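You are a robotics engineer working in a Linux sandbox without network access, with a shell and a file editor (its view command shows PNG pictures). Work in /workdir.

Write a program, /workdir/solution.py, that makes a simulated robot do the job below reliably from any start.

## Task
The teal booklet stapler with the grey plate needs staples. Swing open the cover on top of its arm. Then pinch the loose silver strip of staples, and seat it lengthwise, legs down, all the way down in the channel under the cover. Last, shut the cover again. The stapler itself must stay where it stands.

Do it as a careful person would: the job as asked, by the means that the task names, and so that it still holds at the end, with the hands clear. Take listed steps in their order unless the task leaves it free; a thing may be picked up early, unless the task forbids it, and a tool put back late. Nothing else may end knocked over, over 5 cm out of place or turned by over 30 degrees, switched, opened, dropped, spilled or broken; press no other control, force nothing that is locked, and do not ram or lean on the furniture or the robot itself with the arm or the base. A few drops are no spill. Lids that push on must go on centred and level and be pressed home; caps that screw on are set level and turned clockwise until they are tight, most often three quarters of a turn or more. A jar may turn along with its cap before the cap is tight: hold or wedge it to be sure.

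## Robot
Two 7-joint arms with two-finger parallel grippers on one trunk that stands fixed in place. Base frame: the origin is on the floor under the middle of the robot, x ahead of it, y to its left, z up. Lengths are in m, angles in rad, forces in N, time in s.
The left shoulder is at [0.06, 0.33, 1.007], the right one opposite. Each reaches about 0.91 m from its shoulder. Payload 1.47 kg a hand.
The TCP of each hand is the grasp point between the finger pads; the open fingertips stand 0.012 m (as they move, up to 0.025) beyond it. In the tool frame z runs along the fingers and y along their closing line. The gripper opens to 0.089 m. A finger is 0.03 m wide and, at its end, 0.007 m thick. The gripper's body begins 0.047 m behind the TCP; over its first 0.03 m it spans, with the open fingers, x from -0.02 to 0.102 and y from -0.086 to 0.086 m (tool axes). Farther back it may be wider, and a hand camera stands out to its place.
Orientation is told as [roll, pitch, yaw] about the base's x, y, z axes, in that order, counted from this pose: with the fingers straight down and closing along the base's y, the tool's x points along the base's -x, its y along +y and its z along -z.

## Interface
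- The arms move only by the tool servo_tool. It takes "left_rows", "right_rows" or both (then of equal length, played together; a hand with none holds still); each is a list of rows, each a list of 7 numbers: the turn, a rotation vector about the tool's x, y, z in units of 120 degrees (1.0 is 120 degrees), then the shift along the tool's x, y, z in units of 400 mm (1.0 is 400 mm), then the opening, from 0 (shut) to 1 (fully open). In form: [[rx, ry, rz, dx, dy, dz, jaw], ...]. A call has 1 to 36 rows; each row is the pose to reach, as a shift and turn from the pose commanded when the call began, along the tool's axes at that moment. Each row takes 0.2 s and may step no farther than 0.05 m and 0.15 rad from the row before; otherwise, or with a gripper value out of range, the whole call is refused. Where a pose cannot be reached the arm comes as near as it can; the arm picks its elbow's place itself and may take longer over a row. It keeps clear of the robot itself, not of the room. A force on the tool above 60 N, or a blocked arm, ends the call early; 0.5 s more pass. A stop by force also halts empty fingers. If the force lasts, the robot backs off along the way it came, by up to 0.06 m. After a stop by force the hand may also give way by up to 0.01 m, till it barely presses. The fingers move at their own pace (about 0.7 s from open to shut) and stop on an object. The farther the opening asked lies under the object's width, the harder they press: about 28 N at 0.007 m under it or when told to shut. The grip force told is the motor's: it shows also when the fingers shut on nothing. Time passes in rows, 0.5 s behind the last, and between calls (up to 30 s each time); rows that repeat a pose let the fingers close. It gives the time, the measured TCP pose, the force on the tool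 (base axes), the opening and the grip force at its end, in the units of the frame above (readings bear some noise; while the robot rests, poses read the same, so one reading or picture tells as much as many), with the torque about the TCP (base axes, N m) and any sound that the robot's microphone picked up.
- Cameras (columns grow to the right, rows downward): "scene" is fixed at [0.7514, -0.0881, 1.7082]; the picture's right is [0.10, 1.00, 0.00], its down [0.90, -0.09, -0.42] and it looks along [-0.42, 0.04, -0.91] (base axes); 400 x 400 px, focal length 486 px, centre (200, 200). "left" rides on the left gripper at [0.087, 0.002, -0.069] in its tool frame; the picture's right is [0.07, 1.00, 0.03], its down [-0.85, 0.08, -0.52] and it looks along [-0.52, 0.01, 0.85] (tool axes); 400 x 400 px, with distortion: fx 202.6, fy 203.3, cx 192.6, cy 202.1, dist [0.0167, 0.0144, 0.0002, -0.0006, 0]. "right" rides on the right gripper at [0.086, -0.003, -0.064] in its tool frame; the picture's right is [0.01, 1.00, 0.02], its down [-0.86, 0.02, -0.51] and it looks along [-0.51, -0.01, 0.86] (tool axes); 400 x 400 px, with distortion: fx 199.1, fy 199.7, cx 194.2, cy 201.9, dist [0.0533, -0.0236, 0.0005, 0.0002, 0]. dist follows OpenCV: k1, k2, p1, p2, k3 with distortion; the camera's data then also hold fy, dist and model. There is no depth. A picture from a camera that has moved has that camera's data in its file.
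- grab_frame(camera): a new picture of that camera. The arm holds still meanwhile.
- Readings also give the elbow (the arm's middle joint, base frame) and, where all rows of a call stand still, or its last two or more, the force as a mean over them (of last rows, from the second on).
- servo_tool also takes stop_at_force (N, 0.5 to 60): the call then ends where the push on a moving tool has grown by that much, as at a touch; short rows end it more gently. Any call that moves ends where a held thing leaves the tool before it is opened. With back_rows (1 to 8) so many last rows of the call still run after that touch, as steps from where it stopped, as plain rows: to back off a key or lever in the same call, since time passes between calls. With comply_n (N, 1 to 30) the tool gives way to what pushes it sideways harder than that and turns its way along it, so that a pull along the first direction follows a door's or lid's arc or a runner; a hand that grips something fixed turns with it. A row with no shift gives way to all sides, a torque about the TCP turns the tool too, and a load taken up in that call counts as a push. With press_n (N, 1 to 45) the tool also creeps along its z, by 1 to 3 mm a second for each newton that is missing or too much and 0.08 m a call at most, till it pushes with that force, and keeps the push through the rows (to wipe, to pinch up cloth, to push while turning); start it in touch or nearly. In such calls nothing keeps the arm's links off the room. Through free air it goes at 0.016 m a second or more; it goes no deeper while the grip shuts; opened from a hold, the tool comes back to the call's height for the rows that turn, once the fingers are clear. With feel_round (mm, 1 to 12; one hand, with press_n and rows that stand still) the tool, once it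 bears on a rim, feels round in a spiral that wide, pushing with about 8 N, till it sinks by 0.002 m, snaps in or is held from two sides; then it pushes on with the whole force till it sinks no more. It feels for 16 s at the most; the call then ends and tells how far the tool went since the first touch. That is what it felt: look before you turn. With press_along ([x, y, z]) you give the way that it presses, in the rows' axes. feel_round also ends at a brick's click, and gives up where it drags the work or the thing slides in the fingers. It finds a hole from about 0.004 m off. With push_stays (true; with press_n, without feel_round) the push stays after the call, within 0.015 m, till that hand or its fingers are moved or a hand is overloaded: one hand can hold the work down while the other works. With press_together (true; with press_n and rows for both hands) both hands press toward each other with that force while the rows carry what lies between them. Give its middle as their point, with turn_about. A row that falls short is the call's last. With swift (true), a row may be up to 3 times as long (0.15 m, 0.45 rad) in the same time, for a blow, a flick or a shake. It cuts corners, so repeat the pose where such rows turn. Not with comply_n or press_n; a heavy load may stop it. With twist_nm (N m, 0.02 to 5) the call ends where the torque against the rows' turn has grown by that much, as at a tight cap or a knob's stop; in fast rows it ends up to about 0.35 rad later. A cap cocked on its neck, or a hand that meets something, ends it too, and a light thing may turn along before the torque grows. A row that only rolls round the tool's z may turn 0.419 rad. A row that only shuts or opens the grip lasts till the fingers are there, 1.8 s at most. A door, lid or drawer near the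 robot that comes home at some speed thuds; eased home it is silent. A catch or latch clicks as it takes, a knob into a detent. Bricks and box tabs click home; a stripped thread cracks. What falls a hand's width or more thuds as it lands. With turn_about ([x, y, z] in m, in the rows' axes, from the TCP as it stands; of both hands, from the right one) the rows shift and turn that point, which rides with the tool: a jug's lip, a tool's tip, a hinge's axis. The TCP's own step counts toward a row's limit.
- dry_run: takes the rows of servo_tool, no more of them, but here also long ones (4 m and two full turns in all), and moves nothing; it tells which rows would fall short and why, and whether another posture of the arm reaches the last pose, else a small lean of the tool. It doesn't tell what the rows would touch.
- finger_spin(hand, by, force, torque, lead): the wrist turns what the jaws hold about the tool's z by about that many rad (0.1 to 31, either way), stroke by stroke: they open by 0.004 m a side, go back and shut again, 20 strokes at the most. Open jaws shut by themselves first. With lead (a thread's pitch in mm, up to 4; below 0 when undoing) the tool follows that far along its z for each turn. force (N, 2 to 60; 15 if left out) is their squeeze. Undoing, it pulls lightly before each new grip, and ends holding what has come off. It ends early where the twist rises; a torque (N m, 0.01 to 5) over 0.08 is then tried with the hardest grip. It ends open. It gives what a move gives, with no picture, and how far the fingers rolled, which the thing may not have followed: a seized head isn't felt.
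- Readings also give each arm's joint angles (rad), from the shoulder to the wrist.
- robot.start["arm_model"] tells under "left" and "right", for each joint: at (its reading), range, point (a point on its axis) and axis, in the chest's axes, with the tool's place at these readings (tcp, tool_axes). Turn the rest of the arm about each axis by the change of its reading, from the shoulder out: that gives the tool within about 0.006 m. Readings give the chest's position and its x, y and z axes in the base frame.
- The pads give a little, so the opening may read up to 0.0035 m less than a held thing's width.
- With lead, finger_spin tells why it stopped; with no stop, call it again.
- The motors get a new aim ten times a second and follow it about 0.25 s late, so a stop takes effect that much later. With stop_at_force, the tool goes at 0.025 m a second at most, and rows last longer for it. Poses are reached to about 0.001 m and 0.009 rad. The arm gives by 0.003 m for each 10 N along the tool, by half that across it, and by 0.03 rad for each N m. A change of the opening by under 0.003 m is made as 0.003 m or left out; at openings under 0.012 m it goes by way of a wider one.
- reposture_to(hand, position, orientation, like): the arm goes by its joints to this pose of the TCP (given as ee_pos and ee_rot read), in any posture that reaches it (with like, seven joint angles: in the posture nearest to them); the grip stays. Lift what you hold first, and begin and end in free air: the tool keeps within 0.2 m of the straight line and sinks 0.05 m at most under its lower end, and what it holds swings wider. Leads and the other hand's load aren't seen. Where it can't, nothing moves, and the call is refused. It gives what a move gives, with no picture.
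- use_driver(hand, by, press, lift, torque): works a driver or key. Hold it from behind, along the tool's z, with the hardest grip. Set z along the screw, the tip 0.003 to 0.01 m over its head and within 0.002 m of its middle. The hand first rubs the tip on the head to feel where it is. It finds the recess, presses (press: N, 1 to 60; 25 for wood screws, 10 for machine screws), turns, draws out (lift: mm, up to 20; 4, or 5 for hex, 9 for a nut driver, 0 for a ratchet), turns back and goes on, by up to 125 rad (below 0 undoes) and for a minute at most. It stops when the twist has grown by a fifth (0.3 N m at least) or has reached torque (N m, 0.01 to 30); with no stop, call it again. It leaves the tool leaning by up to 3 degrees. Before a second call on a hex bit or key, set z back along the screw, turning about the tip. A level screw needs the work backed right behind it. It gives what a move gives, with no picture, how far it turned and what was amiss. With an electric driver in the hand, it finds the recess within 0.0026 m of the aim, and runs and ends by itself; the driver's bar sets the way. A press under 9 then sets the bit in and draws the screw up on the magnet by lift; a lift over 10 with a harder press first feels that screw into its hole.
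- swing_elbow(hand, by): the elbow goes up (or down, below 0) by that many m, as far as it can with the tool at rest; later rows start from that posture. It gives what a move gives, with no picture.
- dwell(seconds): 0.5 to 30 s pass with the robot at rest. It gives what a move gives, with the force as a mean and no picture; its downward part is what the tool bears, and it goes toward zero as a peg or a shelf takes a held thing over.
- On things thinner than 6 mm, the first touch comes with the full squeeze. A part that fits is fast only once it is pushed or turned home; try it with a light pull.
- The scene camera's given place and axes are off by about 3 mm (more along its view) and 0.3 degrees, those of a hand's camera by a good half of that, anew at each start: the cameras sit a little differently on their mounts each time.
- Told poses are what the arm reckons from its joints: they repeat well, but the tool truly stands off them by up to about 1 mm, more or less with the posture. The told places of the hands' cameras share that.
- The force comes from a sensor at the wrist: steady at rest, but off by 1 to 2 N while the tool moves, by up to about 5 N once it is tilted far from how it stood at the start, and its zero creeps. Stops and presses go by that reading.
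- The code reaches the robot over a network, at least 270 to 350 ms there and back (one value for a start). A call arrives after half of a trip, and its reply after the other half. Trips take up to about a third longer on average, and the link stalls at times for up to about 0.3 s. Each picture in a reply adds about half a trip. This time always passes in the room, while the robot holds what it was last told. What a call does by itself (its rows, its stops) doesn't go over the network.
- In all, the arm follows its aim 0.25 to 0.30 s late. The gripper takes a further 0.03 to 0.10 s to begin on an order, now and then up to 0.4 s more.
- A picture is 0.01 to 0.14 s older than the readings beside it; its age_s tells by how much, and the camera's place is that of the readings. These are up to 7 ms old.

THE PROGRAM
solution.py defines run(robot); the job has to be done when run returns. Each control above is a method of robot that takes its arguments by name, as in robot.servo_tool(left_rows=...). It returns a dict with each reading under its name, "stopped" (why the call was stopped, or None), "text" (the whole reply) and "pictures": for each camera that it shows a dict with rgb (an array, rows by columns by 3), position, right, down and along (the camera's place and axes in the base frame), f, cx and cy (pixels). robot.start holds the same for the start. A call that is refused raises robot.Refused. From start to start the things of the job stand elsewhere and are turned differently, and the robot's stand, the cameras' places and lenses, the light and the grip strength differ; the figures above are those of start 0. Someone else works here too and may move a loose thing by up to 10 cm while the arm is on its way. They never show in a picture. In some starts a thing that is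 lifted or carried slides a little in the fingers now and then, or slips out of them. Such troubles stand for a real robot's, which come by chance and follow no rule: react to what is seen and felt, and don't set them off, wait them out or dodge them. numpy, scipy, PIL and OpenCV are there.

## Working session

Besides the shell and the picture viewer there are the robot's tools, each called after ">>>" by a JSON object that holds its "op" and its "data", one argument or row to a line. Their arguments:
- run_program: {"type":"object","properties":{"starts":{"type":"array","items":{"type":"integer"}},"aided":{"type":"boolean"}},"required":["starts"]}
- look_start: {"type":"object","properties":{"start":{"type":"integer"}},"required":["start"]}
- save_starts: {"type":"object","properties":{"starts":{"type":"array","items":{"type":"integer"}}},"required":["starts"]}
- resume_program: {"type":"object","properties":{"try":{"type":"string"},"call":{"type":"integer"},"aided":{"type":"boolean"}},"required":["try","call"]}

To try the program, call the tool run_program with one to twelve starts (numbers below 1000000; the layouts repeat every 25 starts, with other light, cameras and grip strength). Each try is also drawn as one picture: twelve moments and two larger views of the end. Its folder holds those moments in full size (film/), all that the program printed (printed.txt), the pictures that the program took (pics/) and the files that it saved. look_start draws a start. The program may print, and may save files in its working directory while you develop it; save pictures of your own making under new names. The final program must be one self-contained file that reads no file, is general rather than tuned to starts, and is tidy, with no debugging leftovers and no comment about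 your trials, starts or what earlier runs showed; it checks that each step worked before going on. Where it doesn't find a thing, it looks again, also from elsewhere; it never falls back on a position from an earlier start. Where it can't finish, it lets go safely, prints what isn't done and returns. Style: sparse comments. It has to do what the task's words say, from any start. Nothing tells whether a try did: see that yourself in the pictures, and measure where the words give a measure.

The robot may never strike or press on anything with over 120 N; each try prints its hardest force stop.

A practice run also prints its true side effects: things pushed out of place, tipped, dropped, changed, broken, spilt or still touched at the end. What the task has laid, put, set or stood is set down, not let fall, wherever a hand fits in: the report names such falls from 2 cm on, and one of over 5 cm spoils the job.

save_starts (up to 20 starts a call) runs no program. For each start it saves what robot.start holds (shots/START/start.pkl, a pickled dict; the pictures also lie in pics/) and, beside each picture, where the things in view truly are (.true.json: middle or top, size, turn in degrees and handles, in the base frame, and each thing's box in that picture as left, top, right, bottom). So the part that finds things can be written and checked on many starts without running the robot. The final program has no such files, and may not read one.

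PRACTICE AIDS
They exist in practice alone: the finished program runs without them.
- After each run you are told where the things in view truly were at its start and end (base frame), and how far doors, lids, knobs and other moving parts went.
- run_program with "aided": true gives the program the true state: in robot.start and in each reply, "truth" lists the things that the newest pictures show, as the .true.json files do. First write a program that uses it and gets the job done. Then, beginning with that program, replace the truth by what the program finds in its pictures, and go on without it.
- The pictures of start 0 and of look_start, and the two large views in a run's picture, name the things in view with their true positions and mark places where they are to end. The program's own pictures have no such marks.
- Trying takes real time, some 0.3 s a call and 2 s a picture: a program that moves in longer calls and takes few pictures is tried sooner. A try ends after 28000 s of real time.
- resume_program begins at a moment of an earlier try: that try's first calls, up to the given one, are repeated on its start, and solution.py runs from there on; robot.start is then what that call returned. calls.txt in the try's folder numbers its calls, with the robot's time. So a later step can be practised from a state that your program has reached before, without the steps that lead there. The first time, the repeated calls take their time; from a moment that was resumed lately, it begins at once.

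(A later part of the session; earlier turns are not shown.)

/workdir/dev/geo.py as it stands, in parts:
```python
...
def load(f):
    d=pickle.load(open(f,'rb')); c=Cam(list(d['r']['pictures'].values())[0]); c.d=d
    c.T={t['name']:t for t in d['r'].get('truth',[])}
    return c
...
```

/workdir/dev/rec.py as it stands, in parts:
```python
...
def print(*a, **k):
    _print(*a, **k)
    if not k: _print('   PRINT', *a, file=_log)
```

```bash
cd /workdir; ls -ltr dev | awk '{printf "%s(%s %s) ", $9,$7,$8}'; echo; ls runs | tr '\n' ' '
```

```text
( ) summ.py(5 04:47) all_scene.png(5 04:47) all_left.png(5 04:47) all_right.png(5 04:47) ex1.py(5 04:48) mont.py(5 04:50) ex2.py(5 04:51) geo.py(5 04:55) t1.py(5 04:55) summ2.py(5 05:18) ex3.py(5 05:19) ex4.py(5 05:26) pk.py(5 05:34) crop.py(5 05:35) ex5.py(5 05:35) ex6.py(5 05:41) ex7.py(5 05:51) ex8.py(5 06:08) ex9.py(5 06:11) ex10.py(5 06:17) lay.py(5 06:23) ex11.py(5 06:24) ex12.py(5 06:43) ex13.py(5 06:43) base.py(5 06:43) ex14.py(5 06:49) plan.py(5 06:53) head.py(5 06:54) ex15.py(5 06:54) ex16.py(5 06:58) mid.py(5 07:02) ex17.py(5 07:02) ex18.py(5 07:19) ex19.py(5 07:29) ex20.py(5 07:51) ex21.py(5 07:54) ex22.py(5 08:05) ex23.py(5 08:14) ex24.py(5 08:15) ex25.py(5 08:29) res.py(5 08:41) ex26.py(5 08:42) ex27.py(5 08:44) ex28.py(5 08:50) data.py(5 08:53) t2.py(5 08:53) t3.py(5 08:57) cal.py(5 08:59) mounts.pkl(5 09:00) t4.py(5 09:10) t5.py(5 09:15) ex29.py(5 09:16) t6.py(5 09:23) t8.py(5 09:33) t7.py(5 09:34) layouts.png(5 09:47) x1.py(5 10:04) x2.py(5 10:32) x3.py(5 10:47) x4.py(5 10:51) x5.py(5 11:04) x6.py(5 11:20) x7.py(5 11:20) x8.py(5 11:38) sum.py(5 12:06) x9.py(5 12:29) x10.py(5 12:48) x11.py(5 13:52) show.py(5 14:14) x12.py(5 14:21) x13.py(5 14:39) x14.py(5 14:53) forces.py(5 14:57) x15.py(5 15:01) x16.py(5 15:28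) fk.py(5 15:53) post.py(5 15:53) x17.py(5 15:54) sh.py(5 16:02) x18.py(5 16:03) post2.py(5 16:24) ease2.py(5 16:31) ed.py(5 16:31) ease3.py(5 16:40) ease.py(5 16:40) res2.py(5 16:56) x20.py(5 17:50) x21.py(5 17:59) h1.py(5 18:42) hollow.pkl(5 18:42) h2.py(5 18:42) h3.py(5 18:45) x22.py(5 18:46) h4.py(5 19:16) h5.py(5 19:21) p1.py(5 19:21) p2.py(5 19:41) rec.py(5 19:45) x23.py(5 19:45) ex30.py(5 20:29) ex31.py(5 20:34) x24.py(5 20:35) x19.py(5 21:08) ease4.py(5 21:50) ex32.py(5 22:31) ex33.py(5 22:31) ease5.py(5 22:33) ease6.py(5 22:33) x25.py(6 05:36) e70.py(6 06:07) x26.py(6 06:07) e71.py(6 06:18) e72.py(6 06:53) e73.py(6 07:26) fl.sh(6 08:08) e74.py(6 08:08) e75.py(6 10:38) x27.py(6 11:05) ease7.py(6 11:43) ease8.py(6 11:46) ease9.py(6 11:50) ease10.py(6 11:51) edge1.py(6 15:01) o1.txt(6 15:06) o0.txt(6 15:08) x28.py(6 15:38) ease11.py(6 15:49) m.png(6 15:49) 
003_start0 004_start0 007_start3 008_start3 009_start3 010_start21 010_start4 010_start7 010_start9 011_start3 012_start21 013_start3 014_start3 015_start3 016_start3 017_start3 018_start3 019_start3 020_start0 020_start1 020_start14 020_start19 020_start2 020_start25 020_start26 020_start8 021_start25 022_start1 023_start3 024_start3 025_start25 026_start25 027_start3 028_start25 029_start25 030_start3 031_start10 032_start16 033_start11 033_start2 033_start28 033_start3 033_start4 033_start5 033_start53 033_start9 034_start3 035_start3 036_start3 037_start3 038_start3 039_start3 040_start28 041_start3 042_start3 043_start28 044_start28 045_start28 046_start3 047_start3 048_start3 049_start3 050_start3 051_start3 052_start100 052_start101 052_start102 052_start104 052_start106 052_start108 052_start109 052_start111 052_start112 052_start114 052_start117 052_start121 053_start11 054_start11 055_start11 056_start11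 057_start2 057_start3 058_start3 059_start11 059_start28 060_start3 061_start3 062_start28 063_start3 064_start3 065_start28 066_start28 067_start28 068_start3 069_start201 069_start213 070_start0 070_start12 070_start17 070_start19 070_start20 070_start21 070_start4 070_start5 070_start6 070_start7 070_start8 070_start9 071_start20 072_start0 073_start20 074_start0 075_start5 076_start5 077_start12 078_start12 079_start17 080_start3 081_start2 082_start12 083_start3 084_start5 085_start12 086_start7 087_start3 088_start17 088_start28 088_start3 088_start9 089_start0 089_start20 089_start5 089_start7 090_start7 091_start7 092_start12 092_start13 092_start15 092_start17 092_start18 092_start19 092_start21 092_start22 092_start4 092_start6 092_start8 092_start9 093_start6 094_start19 095_start17 095_start19 095_start6 095_start8 096_start1 096_start10 096_start14 096_start16 096_start19 096_start20 096_start23 096_start24 096_start47 096_start9 097_start10 098_start10 099_start300 099_start302 099_start303 099_start304 099_start305 099_start307 099_start311 099_start312 099_start313 099_start315 099_start318 099_start321 100_start307 101_start14 101_start16 101_start2 101_start21 101_start23 101_start24 101_start3 101_start307 101_start311 101_start312 102_start21 103_start9 104_start300 105_start15 105_start16 105_start17 105_start23 105_start3 105_start307 105_start8 105_start9 106_start8 107_start13 108_start15 109_start13 110_start15 111_start15 111_start17 111_start18 111_start22 111_start23 111_start5 112_start401 112_start406 112_start408 112_start409 112_start410 112_start414 112_start416 112_start417 112_start419 112_start420 112_start422 112_start424 113_start409 113_start419 113_start500 113_start502 113_start503 113_start504 113_start507 113_start511 113_start512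 113_start513 113_start518 113_start521 114_start20 114_start409 114_start6 114_start8 115_start20 116_start1 116_start11 116_start20 116_start409 116_start6 116_start8 117_start409 118_start6 119_start8 120_start1 121_start1 121_start13 121_start20 121_start409 121_start6 121_start8 122_start20 123_start409 124_start6 125_start8 126_start13 127_start1 127_start20 127_start409 127_start8 128_start600 128_start601 128_start602 128_start603 128_start604 128_start605 128_start606 128_start607 128_start608 128_start609 128_start610 128_start611 129_start602 130_start604 131_start609 132_start602 133_start604 134_start609 135_start604 136_start702 136_start704 136_start707 136_start709 136_start711 136_start712 136_start718 136_start721 137_start612 137_start613 137_start614 137_start615 137_start616 137_start617 137_start618 137_start619 137_start620 137_start621 137_start622 137_start623 138_start617 139_start617 140_start624 140_start625 140_start626 140_start627 140_start628 140_start629 140_start630 140_start631 140_start632 140_start633 140_start634 140_start635 
```

```bash
cd /workdir; for f in dev/x1[0-9].py dev/x2[0-8].py; do echo "=== $f"; cat $f; done | head -330
```

```text
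=== dev/x10.py
def run(robot):
    robot, job = setup(robot); H = job.low
    ex, ey, n = part_axes(job.stapler)['arm'].T
    H.move(H.aim + 0.002 * n); H.move(H.aim + 0.012 * ex); H.move(H.aim - 0.0015 * n); print(s3()); H.tare = H.force
    a0 = H.aim; R = H.aim_rot
    P = lambda x, z, w: (a0 + x * ex / 1000 + z * n / 1000, R, w / 1000)
    play(H, [P(-1, 0, 18), P(-25, 1, 0), P(-42, -8, 0)])
    watch(robot, 'pinned %.4f %s f%.0f' % (H.opening, s3(), H.force @ n), 3)
    if sx() > 35:
        H.push(-3 * n)
        H.move(H.aim + 0.02 * ex, step=0.003); watch(robot, 'dragged %s f%s' % (s3(), H.force), 2)
        H.move(H.aim + 0.02 * ex + 0.006 * n, step=0.002); watch(robot, 'lifted %s f%s' % (s3(), H.force), 6)
    print(s3()); away(job); print(s3())
=== dev/x11.py
LEAN = 45 * DEG
def corner(rot, width): return rot @ [-0.015, 0, tip_length(width)]
def run(robot):
    robot, job = setup(robot); H = job.left
    t = _T['strip of staples']; foot = np.array(t['centre']) - 0.003 * Z
    if foot[1] < -0.1: H = job.right; job.park(job.left)
    heading = wrap(t['yaw'] * DEG + np.pi / 2 + 0.4 * H.side, np.pi) - 0.4 * H.side
    rot = facing(heading, LEAN); H.width = 0.062
    job.travel(H, foot + 0.02 * Z - corner(rot, 0.052), rot); H.look()
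    H.settle(foot + 0.009 * Z - corner(rot, 0.052), rot); H.look()
    H.touch(-0.02 * Z, step=0.001); print('table', round(1000 * (H.pos + corner(rot, 0.062) - foot)[2], 1))
    H.move(H.aim + 0.0025 * Z); H.grip(0.047); print('corner', np.round(1000 * (H.pos + corner(rot, 0.052) - foot), 1), H.opening, H.force); H.look()
    H.move(H.aim + 0.03 * Z, step=0.01); H.look()
    A = part_axes(job.stapler)['arm']; ex, ey, n = A.T
    rot = A @ facing(-H.side * np.pi / 2, LEAN)
    P = lambda x, z: (job.on_stapler('arm', (x, 0, FLOOR + z)) - corner(rot, 0.052), rot)
    job.travel(H, *P(0.09, 0.05)); H.look()
    H.settle(*P(0.09, 0.016)); H.look(); print(s3())
    H.touch(-0.025 * n, step=0.001); print('down', s3(), H.force); H.look()
    H.grip(0.061); watch(robot, 'open ' + s3(), 3); H.look()
    H.move(H.aim + 0.001 * n); H.move(H.aim + 0.007 * ex, step=0.0005); watch(robot, 'pushed ' + s3(), 3)
    H.move(H.aim - 0.004 * ex, step=0.001); watch(robot, 'back ' + s3(), 3); H.look()
=== dev/x12.py
def run(robot):
    robot, job = setup(robot, 0, 0); H = job.right
    ex, ey, n = part_axes(job.stapler)['arm'].T
    a0 = H.aim; print('gap', np.round(1000 * (H.pos - a0), 1), H.force, _T['stapler arm']['now'])
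    servo({H: [(H.aim + 0.06 * n, H.aim_rot)]}, swift=True); print(H.force, 'arm', _T['stapler arm']['now'], 'cov', _T['stapler cover']['now'], s3(), [l for l in H.text.split('\n') if 'sound' in l])
    watch(robot, '', 2)
=== dev/x13.py
def run(robot):
    job = Job(robot); H = job.left
    for p, h, l in (((0.55, 0.1, 0.85), -90, 45), ((0.55, 0.1, 0.85), 170, 45), ((0.95, -0.3, 0.85), 0, 10)):
        r = robot.dry_run(left_rows=H.rows(H.path([(np.array(p), facing(h * DEG, l * DEG))])))
        print({k: v for k, v in r.items() if k not in ('pictures',)})
=== dev/x14.py
def corner(rot, width): return rot @ [-0.015, 0, tip_length(width)]
def run(robot):
    robot, job = setup(robot); H = job.left
    def strip():
        t = _T['strip of staples']; print(t); return np.array([*t['centre'][:2], t['foot_top_z'][0]])
    foot = strip(); heading = wrap(_T['strip of staples']['yaw'] * DEG + np.pi / 2 + 0.4, np.pi) - 0.4
    for k in range(3):
        rot = facing(heading, 65 * DEG); H.width = 0.066
        job.travel(H, foot + 0.03 * Z - corner(rot, 0.052), rot); H.look()
        H.settle(foot + 0.009 * Z - corner(rot, 0.052), rot)
        H.touch(-0.02 * Z, step=0.001); H.move(H.aim + 0.002 * Z); H.grip(0.047)
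        H.move(H.aim + 0.03 * Z, step=0.01)
        rot = facing(heading, -10 * DEG); H.move(foot + 0.025 * Z - corner(rot, 0.052), rot)
        H.touch(-0.03 * Z); H.grip(0.07); H.move(H.aim + 0.03 * Z); H.look(); foot = strip()
        rot = facing(heading, 40 * DEG); H.move(foot + 0.03 * Z - corner(rot, 0.052), rot); H.look()
    rot = facing(heading, 65 * DEG); H.move(foot + 0.03 * Z - corner(rot, 0.052), rot); H.look()
    away(job)
=== dev/x15.py
def run(robot):
    global LEVER
    robot, job = setup(robot); W = job.right
    job.park(job.left); LEVER = 0.146
    pos, rot = job.pinch_pose(job.stapler[4], back=0.05); W.width = 0.046
    W.follow(W.path([(job.above_cover(W), rot), (pos, rot)]))
    W.move(*job.pinch_pose(job.stapler[4]), step=0.012); W.tare = W.force; W.look()
    W.grip(0.02); g = robot.last['right_gripper_force']; out = []
    W.move(*job.pinch_pose(0), step=0.006)
    for f in range(8, 56, 4):
        W.push(-f * Z); c = np.array(_T['stapler cover']['handles'][0])
        out.append('%.0f(%.1f)' % (W.force[2], 1000 * (W.pos - c)[2]))
        if len(out) == 1: z0 = (W.pos - c)[2]
        if z0 - (W.pos - c)[2] > 0.008: break
    print('grip', g, *out); W.relax(); W.move(*job.pinch_pose(0), step=0.006); W.grip(0.05); away(job)
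=== dev/x16.py
def run(robot):
    robot, job = setup(robot, 0.0, 0.0)
    H = job.right
    start = job.stapler[4] + 6 * DEG
    angs = np.r_[np.arange(start, start - 10 * DEG, -0.3 * DEG), np.arange(start - 10 * DEG, start - 20 * DEG, -1 * DEG), np.arange(start - 20 * DEG, 3 * DEG, -2 * DEG)]
    for k in range(0, len(angs), 6):
        H.follow(H.path(map(job.stroke_pose, angs[k:k+6])))
        print(round(angs[k:k+6][-1] / DEG), 'cov%.1f' % _T['stapler cover']['now'], s3(), np.round(H.force, 1), np.round(_true_pose()[:4] * 1000, 1))
=== dev/x17.py
def q(H): return ','.join('%.0f' % a for a in np.degrees(H.joints))
def swing(robot, H, by=0.3):
    t = robot.t; p = H.pos; a = q(H)
    try:
        r = robot.swing_elbow(hand=H.name, by=by); H.read(r)
        print(a, '->', q(H), 'dt%.1f' % (robot.t - t), np.round(1000 * (H.pos - p), 1), np.round(1000 * (H.pos - H.aim), 1), r['stopped'], [l[:150] for l in r['text'].split('\n') if not l.startswith(('time', 'left', 'right', 'chest'))])
    except robot.Refused as e: print(a, 'refused', e)
def run(robot):
    robot, job = setup(robot); H = job.left
    swing(robot, H); swing(robot, H)
    for goal in [(np.array([0.5, 0.11, 1.1]), facing(-41 * DEG, 45 * DEG)), (np.array([0.5, 0.11, 0.88]), facing(-41 * DEG, 45 * DEG)), (np.array([0.565, -0.17, 0.95]), facing(-108 * DEG, 45 * DEG)), (np.array([0.565, -0.1, 1.1]), facing(-108 * DEG, 45 * DEG)), (np.array([0.36, 0.42, 1.17]), facing(0, 15 * DEG))]:
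        P = H.path([goal], step=0.03)
        for k in range(0, len(P), 10):
            H.follow(P[k:k + 10]); swing(robot, H)
    t = robot.t; H.unwind(np.array([0.5, 0.11, 1.17]), facing(60 * DEG, 45 * DEG)); print('unwind', q(H), robot.t - t); swing(robot, H)
    away(job)
=== dev/x18.py
def q(H): return ','.join('%.0f' % a for a in np.degrees(H.joints))
def rep(robot, H, pos, rot, like):
    t = robot.t; a = q(H)
    try:
        r = robot.reposture_to(hand=H.name, position=list(pos), orientation=Rotation.from_matrix(rot @ facing(np.pi).T).as_euler("xyz").tolist(), like=np.radians(like).tolist()); H.read(r); H.aim, H.aim_rot = H.pos, H.rot
        print(a, '->', q(H), 'dt%.1f' % (robot.t - t), r['stopped'])
    except robot.Refused as e: print(a, 'refused', e)
def run(robot):
    global _log
    _log = open('log.txt', 'w')
    robot = Rec(robot); job = Job(robot); H = job.left
    rep(robot, H, [0.36, 0.42, 1.17], facing(0, 15 * DEG), [-48, -42, 15, 121, 19, 88, -35])
    if abs(H.joints[4]) > 1.5:
        H.move(np.array([0.5, 0.46, 1.3]), facing(0, 80 * DEG)); print(q(H))
        rep(robot, H, [0.36, 0.42, 1.17], facing(0, 15 * DEG), [-48, -42, 15, 121, 19, 88, -35])
=== dev/x19.py
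def arm(): return _T['stapler arm']['now']
def run(robot):
    robot, job = setup(robot); H = job.low; H.width = 0.047; H.look(); W = H.mate
    ex, ey, n = part_axes(job.stapler)['arm'].T
    H.move(H.aim + 0.002 * n); H.move(H.aim - 0.032 * ex, step=0.005)
    W.width = 0.0
    W.follow(W.path([job.channel_pose(W, 35 * DEG, h, 0.134, width=0.0) for h in (0.25, 0.02)], step=0.03))
    W.settle(*job.channel_pose(W, 35 * DEG, 0.015, 0.134, width=0.0)); W.tare = W.force
    W.touch(-0.02 * n)
    for f in (8, 16, 24, 30, 35, 36, 36): W.push(-f * Z)
    print('dip', arm(), W.force)
    R = turn(ey, arm() * DEG); c = job.stapler[:3]
    H.move(c + R @ (H.aim - c) + 0.002 * n, R @ H.aim_rot, step=0.002); H.tare = H.force; H.move(H.aim - 0.0045 * n, step=0.001); print(s3(), H.force); H.grip(0.062); print(s3())
    H.move(H.aim + 0.03 * n, step=0.005); H.move(H.aim - 0.05 * H.rot[:, 2]); H.look(); print(s3(), arm(), W.force)
    x0 = sx(); d = unit(W.pos - W.aim)
    for k in range(70):
        W.move(W.aim + 0.0008 * d, step=0.0002)
        print('%.1f/%s/%.0f' % (arm(), sx(), W.force[2]), end=' ')
        if sx() < x0 - 5 or W.force[2] < 1: break
    print(s3())
=== dev/x20.py
def run(robot):
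    robot, job = setup(robot); H = job.low; H.width = 0.0; H.tare = np.zeros(3)
    for f in (7, 14, 22, 28, 30, 32, 34, 36, 38, 40, 42, 44, 46, 48, 50):
        try: H.push(-f * Z)
        except Setback as e: print(f, e); break
        print(f, H.force, np.round(1000 * (H.aim - H.pos), 1), np.round(Rotation.from_matrix(H.rot @ H.aim_rot.T).as_rotvec() / DEG, 1))
    H.move(H.aim + 0.005 * Z); H.touch(-0.01 * Z, force=3)
    p0 = _true_pose()
    row = [0, 0, 0, 0, 0, 0, 0]
    axes = turn(Z, H.bearing(H.pos))
    way = unit(axes @ [-0.34, 0, -0.83]) @ H.aim_rot
    for f in (20, 35, 45, 45):
        r = robot.servo_tool(left_rows=[row] * 15, press_n=f, push_stays=True, press_along=way.tolist())
        H.read(r); print(f, H.force, H.pos, r['stopped'], [l for l in r['text'].split('\n') if not l.startswith(('left', 'right', 'chest', 'time'))])
    robot.grab_frame(camera='right'); print(p0, _true_pose())
=== dev/x21.py
# emulated slip over the stapler, then views with truth, then normal recovery
_lay = Job.lay_in
_done = []
def lay_in(self, g):
    h = g.hand
    if not _done:
        _done.append(1)
        rng = np.random.default_rng(int(abs(self.stapler[0]) * 1e7))
        x, y, dyaw = rng.uniform(0.07, 0.2), h.side * rng.uniform(0.035, 0.09), rng.uniform(-0.2, 0.7) * h.side
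        pos, rot = self.channel_pose(h, g.lean, 0.026)
        rot = turn(Z, dyaw) @ rot
        self.travel(h, self.on_stapler('base', (x, y, 0.03)) - rot @ pad_corner(LENGTH), rot)
        h.grip(ASTRIDE); h.grip(LENGTH - 0.005); print('drop at %.0f %.0f %.0f' % (1000 * x, 1000 * y, dyaw / DEG))
    _lay(self, g)
Job.lay_in = lay_in
=== dev/x22.py
def run(robot):
    robot, job = setup(robot); H = job.low; H.width = 0.072
    v = H.look(); t = _T['strip of staples']; foot = np.array([*t['centre'][:2], job.table.z])
    p0, R0 = H.aim, H.aim_rot; hd = np.arctan2(R0[1, 0], R0[0, 0]); lean = np.arccos(-R0[2, 2])
    d = turn(Z, hd)
    for sh in ([-0.07, 0, 0], [-0.07, 0.04, 0], [0, 0.06, 0], [0.06, 0, 0.0]):
        H.move(p0 + d @ sh); H.look()
    for l in (20, 5):
        R = facing(hd, l * DEG); H.move(foot + 0.025 * Z - R @ pad_corner(0.072), R); H.look()
    pickle.dump((foot, t['yaw']), open('strip.pkl', 'wb'))
=== dev/x23.py
_oc = Job.open_cover
def open_cover(self):
    self.catch_is_stiff = True; _oc(self)
Job.open_cover = open_cover
=== dev/x24.py
def run(robot):
    robot, job = setup(robot, 0.0, 0.0); H, W = job.hands
    job.hold_plate(W, job.pinch_pose(0)); H.bear_down(12)
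    job.stroke_down(W); watch(robot, 'plate held %s' % H.force, 10)
    H.relax(); H.shift(0.03 * Z); watch(robot, 'free', 6)
=== dev/x25.py
# emulated slip right over the channel
_lay = Job.lay_in
_done = []
def lay_in(self, g):
    h = g.hand
    if not _done:
        _done.append(1)
        rng = np.random.default_rng(int(abs(self.stapler[0]) * 1e7))
        z, a, x = rng.uniform(0.018, 0.045), rng.uniform(-0.003, 0.006), rng.uniform(0.07, 0.1)
        self.travel(h, *self.channel_pose(h, g.lean, z, x=x, aside=a * h.side))
        h.grip(ASTRIDE); h.grip(LENGTH - 0.005); print('drop at %.0f %.0f %.0f' % (1000 * x, 1000 * a, 1000 * z))
    _lay(self, g)
Job.lay_in = lay_in
=== dev/x26.py
def run(robot):
    robot, job = setup(robot)
    print('held', job.fetch_from_channel(job.low), s3())
=== dev/x27.py
def run(robot):
    global _log
    _log = open('log.txt', 'w')
    job = Job(Rec(robot)); job.find_things(); s = job.sight_strip()
    pickle.dump(tuple(s), open('strip.pkl', 'wb')); print(s, len(job.grasps(s)), len(list(job.purchases(s))), len(list(job.slides(s))))
=== dev/x28.py
def run(robot):
    global _log
    _log = open('log.txt', 'w')
    job = Job(Rec(robot)); job.find_things()
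    try: s = job.sight_strip(); print(s)
    except Setback as e: print(e)
```

```bash
cd /workdir; ls shots | head -40 | tr '\n' ' '; ls shots/0; ls shots/0/pics; cat shots/0/pics/*scene*.true.json | python -c "
import json,sys
d=json.load(sys.stdin)
for t in (d if isinstance(d,list) else d.get('things',d)):
    if 'stap' in str(t): print(t)
"
```

```text
0 1 10 10024 1007 11 12 123407 13 14 15 16 17 18 19 2 20 2012 21 22 23 234512 24 25 26 27 28 29 3 30 3017 31 32 33 34 345617 35 36 37 38 pics
start.pkl
000_left.json
000_left.png
000_left.true.json
000_right.json
000_right.png
000_right.true.json
000_scene.json
000_scene.png
000_scene.true.json
{'name': 'stapler cover', 'centre': [0.576, -0.078, 0.885], 'handles': [[0.645, -0.077, 0.919]], 'moves': 'turns', 'axis': [0.01, -1.0, 0.0], 'pivot': [0.507, -0.079, 0.849], 'now': 16.0, 'shut_open': [0.0, 100.0], 'box': [182, 270, 209, 348]}
{'name': 'strip of staples', 'centre': [0.545, 0.081, 0.804], 'size': [0.052, 0.013, 0.006], 'yaw': 35.0, 'tilt': 0, 'foot_top_z': [0.801, 0.807], 'box': [266, 279, 290, 304]}
{'name': 'stapler magazine', 'top': [0.594, -0.078, 0.848], 'size': [0.018, 0.09], 'yaw': 91.0}
{'name': 'stapler arm', 'centre': [0.594, -0.078, 0.848], 'handles': [[0.629, -0.077, 0.878]], 'moves': 'turns', 'axis': [-0.01, 1.0, 0.0], 'pivot': [0.52, -0.078, 0.836], 'now': -0.0, 'shut_open': [0.0, 11.0], 'box': [191, 347, 207, 357]}
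```

```bash
cd /workdir; for d in runs/0{11,13,14,15,16,17,18,19,23,24,27,30,34,35,36,37,38,39,40,41,42,43,44,45,46,47,48,49,50,51}_*; do echo "=== $d"; head -c 900 $d/printed.txt; done
```

```text
=== runs/011_start3
sw10.0 [2.  1.9 1.7] []
a10 10.8 [0.428, 0.01, 0.853] [0.46, 0.01, 0.844]
sw4.0 [1.3 0.7 0.7] []
a4 4.8 [0.428, 0.009, 0.853] [0.459, 0.01, 0.844]
a4b 4.8 [0.428, 0.009, 0.853] [0.459, 0.01, 0.844]
sw-1.5 [-1.6 -1.5  4.7] ['heard: click']
a0 0.3 [0.429, 0.01, 0.853] [0.46, 0.01, 0.844]
sw0.0 [-0.9 -0.8 -1.6] []
a0b -0.0 [0.428, 0.009, 0.853] [0.459, 0.01, 0.844]
sw80.0 [ 1.4  0.4 -4.8] []
re 83.3 [0.429, 0.01, 0.853] [0.46, 0.011, 0.844]
=== runs/013_start3
over 213.3 [56.4  0.5 -1.8] [0.5 0.1 0.2]
touch 217.2 [ 56.1  -0.1 -12.3] [-0.2  0.1  0.4]
   STOP stopped in row 13 (left hand): the force on the tool changed by as much as was asked; the commanded pose now lies on the row's line, as far along as the tool got
  STRIP None None
press 218.7 [ 55.6   0.1 -12.3] [ 0.2 -0.1  1.9]
  STRIP 218.7 None
drag 222.1 [120.1   0.6 -13.7] [-0.2  0.1 -0.2]
  STRIP 222.1 None
lift 224.4 [120.   -0.1  -9.2] [0.3 0.2 0. ]
  STRIP 224.4 (array([27.7, -0.5, -9.5]), 0, -178.0)
  STRIP None (array([27.7, -0.5, -9.5]), 0, -178.0)
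  STRIP None (array([27.7, -0.5, -9.5]), 0, -178.0)
  STRIP None (array([27.7, -0.5, -9.5]), 0, -178.0)
  STRIP None (array([27.7, -0.5, -9.5]), 0, -178.0)
  STRIP None (array([27.7, -0.5, -9.5]), 0, -178.0)
  STRIP None (array([27.7, -0.5, -9.5]), 0, -178.0)
  STRIP 228.3 (array([27.7, -0.5, -9.5]), 0, -178.0)
  STRIP 232.7 (array([2=== runs/014_start3
over 200.7 [109.4   0.3  -2.2] [0.  0.3 0.1] 0.0127
touch 203.0 [110.2   1.   -7.3] [0.  0.  0.7] 0.0127
   STOP stopped in row 7 (left hand): the force on the tool changed by as much as was asked; the commanded pose now lies on the row's line, as far along as the tool got
  STRIP None (array([109.3,   1.3,  -4.9]), 11, -177.0)
seat 204.7 [110.2   0.9  -7.1] [-0.1  0.1  0.1] 0.0
   STOP stopped in row 2 (left hand): the force on the tool changed by as much as was asked; the commanded pose now lies on the row's line, as far along as the tool got
  STRIP 204.7 (array([ 53.4,   2.1, -14.5]), 11, -177.0)
  STRIP 206.9 (array([ 34. ,   2.1, -14.8]), 11, -177.0)
lift 213.1 [97.9 -0.1 -5.6] [0.3 0.1 0.2] 0.0
  STRIP 213.1 (array([ 34. ,   2.1, -14.8]), 11, -177.0)
  STRIP None (array([ 34. ,   2.1, -14.8]), 11, -177.0)
  STRIP None (array([ 34. ,   2.1, -14.8]), 11, -177.0)
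  STRIP 215.3 (array=== runs/015_start3
  STRIP None (array([ 34. ,   2.1, -14.8]), 11, -177.0)
over 221.1 [44.5 -0.3 -1.6] [0.4 0.1 0.3]
touch 224.6 [ 44.3  -0.4 -12.1] [0.  0.1 0.7]
   STOP stopped in row 13 (left hand): the force on the tool changed by as much as was asked; the commanded pose now lies on the row's line, as far along as the tool got
  STRIP 224.6 (array([ 28.8,   1.4, -14.8]), 11, -177.0)
press 225.7 [ 44.8  -0.1 -12.1] [-0.4 -0.8  2.2]
  STRIP 225.7 (array([ 28.8,   1.4, -14.8]), 11, -177.0)
drag 227.1 [ 49.4  -0.7 -12.1] [-2.   0.   3.6]
  STRIP 227.1 (array([ 28.8,   1.4, -14.8]), 11, -177.0)
drag 228.5 [ 54.9  -0.5 -12.1] [-0.7 -0.3  1.8]
  STRIP 228.5 (array([ 28.8,   1.4, -14.8]), 11, -177.0)
drag 229.9 [ 59.7  -0.8 -12.3] [-1.3  0.   2.4]
  STRIP 229.9 (array([ 28.8,   1.4, -14.8]), 11, -177.0)
drag 231.4 [ 64.1  -0.5 -12.3] [-1.6 -0.5  3.2]
  STRIP 231.4 (array([ 28.8,   1.4, -14.8]), 11, -177.0)
dra=== runs/016_start3
   STOP stopped in row 8 (left hand): the force on the tool changed by as much as was asked; the commanded pose now lies on the row's line, as far along as the tool got
rel 206.1 [114.2   0.   -6.9] [-0.2  0.2  0.3] 0.0161
plain [33.8, -0.9, -14.7] [[33.8, -0.9, -14.7], [33.8, -0.9, -14.7], [33.8, -0.9, -14.7], [33.8, -0.9, -14.7], [33.8, -0.9, -14.7], [33.8, -0.9, -14.7], [33.8, -0.9, -14.7], [33.8, -0.9, -14.7], [33.8, -0.9, -14.7]]
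=== runs/017_start3
   STOP stopped in row 7 (left hand): the force on the tool changed by as much as was asked; the commanded pose now lies on the row's line, as far along as the tool got
rel 206.3 [129.3  -0.   -6.1] [0.1 0.1 0. ] 0.0161
throw [31.9, -0.8, -14.3] [[31.9, -0.8, -14.3], [31.9, -0.8, -14.3], [31.9, -0.8, -14.3], [31.9, -0.8, -14.3], [31.9, -0.8, -14.3], [31.9, -0.8, -14.3], [31.9, -0.8, -14.3], [31.9, -0.8, -14.3], [31.9, -0.8, -14.3]]
=== runs/018_start3
   STOP stopped in row 8 (left hand): the force on the tool changed by as much as was asked; the commanded pose now lies on the row's line, as far along as the tool got
rel 206.2 [ 89.3   0.1 -12.8] [ 0.2 -0.1  0.3] 0.0
catch [34.0, 3.1, -14.8] [[34.0, 3.1, -14.8], [34.0, 3.1, -14.8], [34.0, 3.1, -14.8], [34.0, 3.1, -14.8], [34.0, 3.1, -14.8], [34.0, 3.1, -14.8], [34.0, 3.1, -14.8], [34.0, 3.1, -14.8], [34.0, 3.1, -14.8]]
lift 211.3 [89.8  0.1 -4.8] [0.4 0.1 0. ] 0.0
catch [34.0, 3.1, -14.8] [[34.0, 3.1, -14.8], [34.0, 3.1, -14.8], [34.0, 3.1, -14.8], [34.0, 3.1, -14.8]]
=== runs/019_start3
touch 206.3 [124.9   1.   -7. ] [-0.3  0.   0.3] 0.0127
   STOP stopped in row 9 (left hand): the force on the tool changed by as much as was asked; the commanded pose now lies on the row's line, as far along as the tool got
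[124.8, 1.6, -3.9, 10]
rel 208.2 [125.   1.  -7.] [-0.1  0.   0.1] 0.0499
[103.2, 1.7, -4.8, 11] [[103.2, 1.7, -4.8, 11], [103.2, 1.7, -4.8, 11], [103.2, 1.7, -4.8, 11], [103.2, 1.7, -4.8, 11], [103.2, 1.7, -4.8, 11], [103.2, 1.7, -4.8, 11]]
lift 212.6 [125.1  -0.2  10.2] [ 0.5 -0.2  0.2] 0.0499
[38.8, -3.0, -4.5, 11] [[38.8, -3.0, -4.5, 11], [38.8, -3.0, -4.5, 11], [38.8, -3.0, -4.5, 11], [38.8, -3.0, -4.5, 11], [38.8, -3.0, -4.5, 11], [38.8, -3.0, -4.5, 11]]
=== runs/023_start3
rim 203.2 [112.2   1.1  -7.3] [0.1 0.5 0.7] 0.0127 rel 204.8 [ 86.5  -0.4 -13.9] [ 0.3 -0.   0.3] 0.0 29
lift 206.8 [87.2 -0.2 -8.5] [0.1 0.1 0.2] 0.0 29 [29, 29, 29, 29, 29]
=== runs/024_start3
rim 203.0 [112.2   0.9  -7.2] [0.1 0.  0.5] 0.0127 rel 204.7 [ 87.4  -0.6 -12. ] [ 0.2 -0.4  2.7] 0.0 50
lift 206.7 [86.8 -0.3 -8.5] [ 0.2 -0.   0.1] 0.0 29 [29, 29, 29, 29, 29]
=== runs/027_start3
zero [ 0.09 -0.11 -0.02] rub [-1.7   0.23  4.3 ] rub [1.86 0.34 3.71] rub [-1.82 -0.56  4.43] rub [1.92 0.34 4.01] 
44 [44, 44, 44, 44, 44, 44]
=== runs/030_start3
above [ 0.11  0.19 -0.02] 100 [100, 100]
91 [91, 91]
109 []
109 []
pressing [-0.81 -0.02  3.72] 101 [101, 101]
93 [93, 92]
108 []
102 []
above [ 0.3   0.08 -0.06] 101 [101, 101]
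91 [91, 91]
108 []
101 []
over [0.9 0.2 0.4] [ 0.    -0.001  0.   ] None hold [0.2 0.5 1.6] [ 0.001 -0.001  0.022] stopped in row 12 (right hand): the force on the tool changed by as much as was asked; the commanded pose now lies on the row's line, as far along as the tool got 
held [ 0.2   0.09 -0.04] 101 [101, 101]
91 [91, 91]
108 []
100 []
held, pressing [0.03 0.93 3.05] 101 [101, 101]
92 [92, 92]
108 []
102 []
=== runs/034_start3
0.001 [(78, 43, 43), (43, 43, 43), (43, 43, 43), (43, 43, 43), (43, 43, 43)]
0.004 [(43, 43, 43), (43, 43, 43), (43, 43, 43), (43, 43, 43), (43, 43, 43)]
0.012 [(43, 43, 43), (43, 43, 43), (43, 43, 43), (43, 43, 43), (43, 43, 43)]
43 [43, 43]
43 [43]
40 [40, 40]
sw60.0 [ 0.4 -0.3  0.8] 40 [40]
sw20.0 [-0.1  1.8  0.4] 42 [42]
42 [42]
=== runs/035_start3
rim [110.3   0.7  -7.7] [0.2 0.3 0.9] 0.036 0.001 [(94, 103, 103), (94, 103, 103), (94, 103, 104), (94, 103, 103), (94, 104, 104)]
0.004 [(94, 103, 103), (94, 103, 103), (94, 103, 103), (94, 103, 104), (94, 103, 103)]
0.012 [(94, 103, 103), (94, 103, 103), (95, 103, 104), (94, 104, 104), (94, 103, 103)]
60 [45, 45]
45 [45]
40 [40, 40]
sw60.0 [0.9 0.4 1. ] 40 [40]
sw20.0 [ 0.1 -0.1 -0.5] 41 [41]
41 [41]
=== runs/036_start3
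0.0015 up 0 [(110, 110, 110), (110, 110, 110), (110, 110, 110), (110, 99, 99)]
0.0015 up 3 [(110, 110, 110), (110, 110, 110), (110, 99, 99), (110, 98, 98)]
0.0015 down 0 [(123, 102, 99), (111, 98, 98), (110, 99, 98), (123, 100, 99)]
0.0015 down 10 [(110, 98, 99), (111, 98, 98), (123, 106, 99), (122, 105, 99)]
0.0035 up 0 [(103, 95, 96), (108, 96, 96), (107, 95, 95), (108, 95, 95)]
0.0035 up 3 [(107, 107, 107), (108, 95, 95), (108, 95, 96), (107, 95, 95)]
0.0035 down 0 [(108, 95, 95), (107, 96, 96), (107, 96, 96), (108, 95, 95)]
0.0035 down 10 [(108, 95, 96), (107, 95, 95), (107, 107, 107), (107, 96, 96)]
51 [37, 37]
37 [37]
37 [37, 37]
sw60.0 [2.  1.1 2.5] 37 [37]
sw20.0 [-0.7  0.  -1.6] 38 [38]
38 [38]
=== runs/037_start3
111 [111, 111]
111 [111]
40 [40]
hold [163.3  48.6 -66.9] [-1.   1.3 15.9] 0.0 40 [40]
40 [40, 40]
sw60.0 [ 0.9 -2.2 -0.4] 40 [40]
sw20.0 [-1.8 -3.   0. ] 41 [41]
41 [41]
=== runs/038_start3
111 [111, 111]
111 [111]
94.8 111; 94.8 111; 94.8 111; 94.8 111; 94.4 97; 93.7 43; 92.5 43; 91.4 43; 90.4 43; 89.5 43; 88.6 43; 87.7 43; 76.5 43; 67.0 43; 57.0 43; 46.9 43; 37.2 43; 27.2 43; === runs/039_start3
at [105.8  -0.1  -7.9] [-0.9  1.4  4. ] 0.036 -0.0 [87, 87, 87, 87] [87, 87, 87, 87] [87, 87, 87, 87] 
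at [106.8  -0.6  -9.9] [0.  0.6 7.7] 0.0499 -0.0 [89, 89, 89, 89] [89, 89, 89, 89] [89, 89, 89, 89] 
at [107.7  -1.3 -11. ] [0.9 0.3 7.7] 0.0504 -0.0 [91, 91, 91, 91] [91, 91, 91, 91] [91, 91, 91, 91] 
at [110.4  -1.5 -11.1] [ 2.1 -0.2 10.8] 0.0508 -0.0 [95, 96, 96, 96] [95, 95, 96, 96] [95, 95, 96, 96] 
at [113.9  -1.6 -10.6] [ 4.4  1.3 13.6] 0.0512 0.4 [98, 98, 98, 98] [98, 98, 98, 98] [98, 98, 98, 98] 
at [108.   -0.7 -23.8] [ 1.4 -0.3  3.8] 0.0524 -0.0 [112, 112, 112, 112] [118, 118, 118, None] [125, 125, 125, 125] 
at [110.3  -2.1 -24.9] [ 3.1 -1.1  6.8] 0.0504 -0.0 [120, 120, 120, 120] [None, 125, 125, 125] [None, 129, 129, 129] 
at [106.3  -0.2 -17.9] [1.3 0.3 2.2] 0.0516 -0.0 [121, None, 121, 121] [126, 126, 126, 126] [None, None, None, None] 
at [106.1  -0.   -9.5] [1.1 0.9 1.8=== runs/040_start28
99 [99]
99 [99, 99]
sw30.0 [-2.2 -0.5  0.6] 29.7 False 99 [99, 99, 99, 99, 99, 99, 99, 99, 99, 99, 99, 99]
sw10.0 [-1.9 -0.4  0.6] 9.7 False 99 [99, 99, 99, 99, 99, 99, 99, 99, 99, 99, 99, 99]
sw6.0 [-1.7 -0.7  0.4] 6.2 False 99 [99, 99, 99, 99, 99, 99, 99, 99, 99, 99, 99, 100]
sw4.0 [-2.3 -1.   0. ] 4.3 False 100 [100, 100, 100, 100, 100, 100, 100, 100, 100, 100, 100, 100]
sw2.0 [-2.9 -1.7  0.9] 2.4 False 100 [100, 100, 100, 100, 100, 100, 100, 100, 100, 100, 100, 100]
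sw0.0 [-5.2 -1.9  3.7] 1.7 False 100 [100, 100, 100, 100, 100, 100, 100, 100, 100, 100, 100, 100]
sw-2.0 [-4.1 -3.5  5.6] -0.0 True 100 [100, 100, 100, 100, 100, 100, 100, 100, 100, 100, 100, 100]
100 [57966, 57966, 57966, 57966, 57966, 57966, 57966, 57966, 57966, 57966, 57966, 57966]
57966 [57966, 57966, 57966, 57966, 57966, 57966, 57966, 57966, 57966, 57966, 57966, 57966]
=== runs/041_start3
rim [113.6   0.8  -7.3] [0.4 0.4 0.5] 0.0127 rel [37.7 -1.4 -9.7] [-0.8  0.1  4.1] 0.0 34 95.0
=== runs/042_start3
zero [39.1  0.3 -4.1] [0.  0.1 0.1] 0.0 
touch [26.5  0.1 -9.3] [-0.   0.1  0.8] 0.0 drag [33.2 -0.4 -9.6] [ 0.3 -0.   1.3] 0.0 29 drag [39.1 -0.1 -9.4] [-0.   0.   1.5] 0.0 29 29 97.9
touch [26.6 -1.  -9.6] [0.1 0.1 0.2] 0.0 drag [33.4 -1.2 -9.6] [-0.3  0.2  2.8] 0.0 29 drag [38.8 -1.6 -9.7] [-1.1 -0.3  4. ] 0.0 29 29 98.0
touch [26.8 -1.  -9.5] [-0.1  0.1  0.8] 0.0 drag [32.2 -2.7 -9.8] [-1.7 -0.2  5.1] 0.0 29 drag [38.4 -2.9 -9.8] [-2.  -0.1  5.7] 0.0 29 29 98.3
touch [37.6 -1.1 -8.1] [ 2.  -0.5  0. ] 0.0 drag [43.3 -0.8 -9. ] [ 0.2 -0.   0.2] 0.0 24 drag [48.8 -1.3 -8.9] [ 0.2 -0.1 -0.2] 0.0 24 24 100.0
touch [33.1 -1.4 -9.3] [1.7 0.5 0.6] 0.0 drag [ 37.9  -2.4 -10.3] [-1.3  0.3  4.6] 0.0 18 drag [ 43.6  -2.8 -10.1] [-1.4 -0.2  5. ] 0.0 18 18 100.0
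=== runs/043_start28
99 [99]
Traceback (most recent call last):
  File "solution.py", line 101, in run
    r = H.play([(push(a), RH, 0) for a in np.linspace(a0, D(12), 12)]); print(truth(r)['stapler cover']['now'], end=' '); watch(r, 6)
                                                                              ~~~~~~~~^^^^^^^^^^^^^^^^^
KeyError: 'stapler cover'
=== runs/044_start28
99 [99]
None 99 [99, 99, 99, 99, 99, 99]
p8 [ 1.3 -0.1 -1.1] None -0.0 False 99 [99, 99, 99, 99, 99, 99]
p6 [ 1.1  0.3 -1. ] None -0.0 False 99 [99, 99, 57966, 57966, 57966, 57966]
p5 [ 1.2  0.2 -0.9] None -0.0 False 57966 [57966, 57966, 57966, 57966, 57966, 57966]
p4 [ 1.2  0.3 -0.9] None -0.0 False 57966 [57966, 57966, 57966, 57966, 57966, 57966]
p3 [-0.5  0.   0.8] None -0.0 False 57966 [57966, 57966, 57966, 57966, 57966, 57966]
p2 [ 0.2 -0.3  3.6] None -0.0 False 57966 [57966, 57966, 57966, 57966, 57966, 57966]
p1 [-2.4 -1.7  4.9] None -0.0 False 57966 [57966, 57966, 57966, 57966, 57966, 57966]
p0 [-2.3 -1.8  5.2] None -0.0 True 57966 [57966, 57966, 57966, 57966, 57966, 57966]
p-1 [-5.  -3.8  9.7] None -0.0 False 57966 [57966, 57966, 57966, 57966, 57966, 57966]
p-2 [-6.4 -5.  13. ] None -0.0 False 57966 [57966, 57966, 57966, 57966, 57966, 57966]
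57966 [57966, 57966, 57966, 57966, 579=== runs/045_start28
99 [99]
99 [99, 99]
p-5 [-11.9  -7.6  18.2] 2.2 True 99 [99, 99, 99, 99, 99, 99, 99, 99, 99, 99, 99, 99]
98 [98, 57966, 57966, 57966, 57966, 57966]
=== runs/046_start3
rim [112.8   0.2  -6.2] [ 0.2 -0.1  0.4] 0.0127 dn [114.4  -0.8  -6.7] [0.2 0.3 3.8] 0.0127 -0.0 114
dn [114.5  -1.   -6.9] [-1.6  1.   8.8] 0.0127 -0.0 115
dn [115.6  -1.6  -7.3] [-0.6  0.8 10.9] 0.0127 -0.0 116
dn [116.8  -1.8  -8.2] [-0.9  1.7 14.4] 0.0127 0.2 117
dn [117.9  -2.   -9.8] [-0.3  2.4 16.1] 0.0127 0.8 119
dn [117.7  -1.9 -11.3] [-0.3  3.3 18.4] 0.0127 1.6 118
dn [117.8  -2.1 -13.1] [-1.   3.9 21.3] 0.0127 2.4 118
dn [118.3  -2.4 -14. ] [-0.3  4.  23.5] 0.0127 2.8 119
dn [119.7  -3.  -15. ] [ 0.9  3.2 24.9] 0.0127 3.1 121
dn [119.8  -3.3 -16.2] [ 0.7  3.6 27.8] 0.0127 3.8 120
dn [120.9  -3.9 -17.9] [ 0.5  4.6 30.8] 0.0127 4.5 121
rel [123.6  -5.7  -9.9] [0.1 0.6 0.3] 0.0175 124 [124, 124, 124, 124, 124, 124]
62 [40, 40, 40, 40, 40, 40]
=== runs/047_start3
rim [111.7   0.7  -6.3] [0.3 0.1 0.3] 0.0127 dn [113.3  -1.5 -15. ] [ 4.   1.5 27.4] 0.0127 3.5 112/0/-14
rel [115.3  -2.3 -14.7] [ 6.5 -0.5 25.9] 0.0161 3.1 -0.03, -0.4699, 1.254]
left joints allow a turn about the tool's z of: [4.363, -2.967]
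chest position: [-0.0003, -0.0001, 1.0068]
chest axes: [[1.0, 0.0, 0.0004], [0.0, 1.0, 0.0], [-0.0004, 0.0, 1.0]]
112/0/-13 112/0/-13 112/0/-13 112/0/-13 112/0/-13
up [109.6   1.5  -6.9] [-1.7  0.5 -6.7] 0.0149 112/-1/-6 112/-1/-6 98/-3/-15 50/-3/-15 33/-3/-15 33/-3/-15 33/-3/-15
up [112.8   0.3   0.2] [-0.1  0.   0.1] 0.0168 33/-3/-15 33/-3/-15 33/-3/-15 33/-3/-15
=== runs/048_start3
rim [113.8   0.4  -6.8] [0.1 0.1 0.6] 0.0127 rel [116.4  -0.5 -14.7] [ 0.2  5.8 31.5] 0.0137 4.3 78.8
92/0/-21 92/2/-18 91/1/-19 92/1/-19 92/1/-18
up [116.3   0.2   8. ] [ 0.2  0.5 -0.7] 0.0173 46/1/-14 30/-2/-14 29/-2/-15 29/-2/-15 29/-2/-15 29/-2/-15 29/-2/-15
=== runs/049_start3
rim [76.  -0.1 -7.3] [0.3 0.1 0.3] 0.0127 rel [114.    0.2  -6.8] [-0.1  0.2  0. ] 0.0199 29/1/-15 29/1/-15 29/1/-15 29/1/-15 29/1/-15
29/1/-15 29/1/-15 29/1/-15
29/1/-15 29/1/-15
True False None
30/1/-15 30/1/-15 30/1/-15 30/1/-15 30/1/-15 30/1/-15 30/1/-15
=== runs/050_start3
rim [76.   0.3 -7.4] [-0.2  0.   0.4] 0.0127 rel [113.4  -0.2  -6.2] [0.  0.1 0.1] 0.0199 30/-3/-15 30/-3/-15 30/-3/-15 30/-3/-15 30/-3/-15
30/-3/-15 30/-3/-15 30/-3/-15
=== runs/051_start3
```

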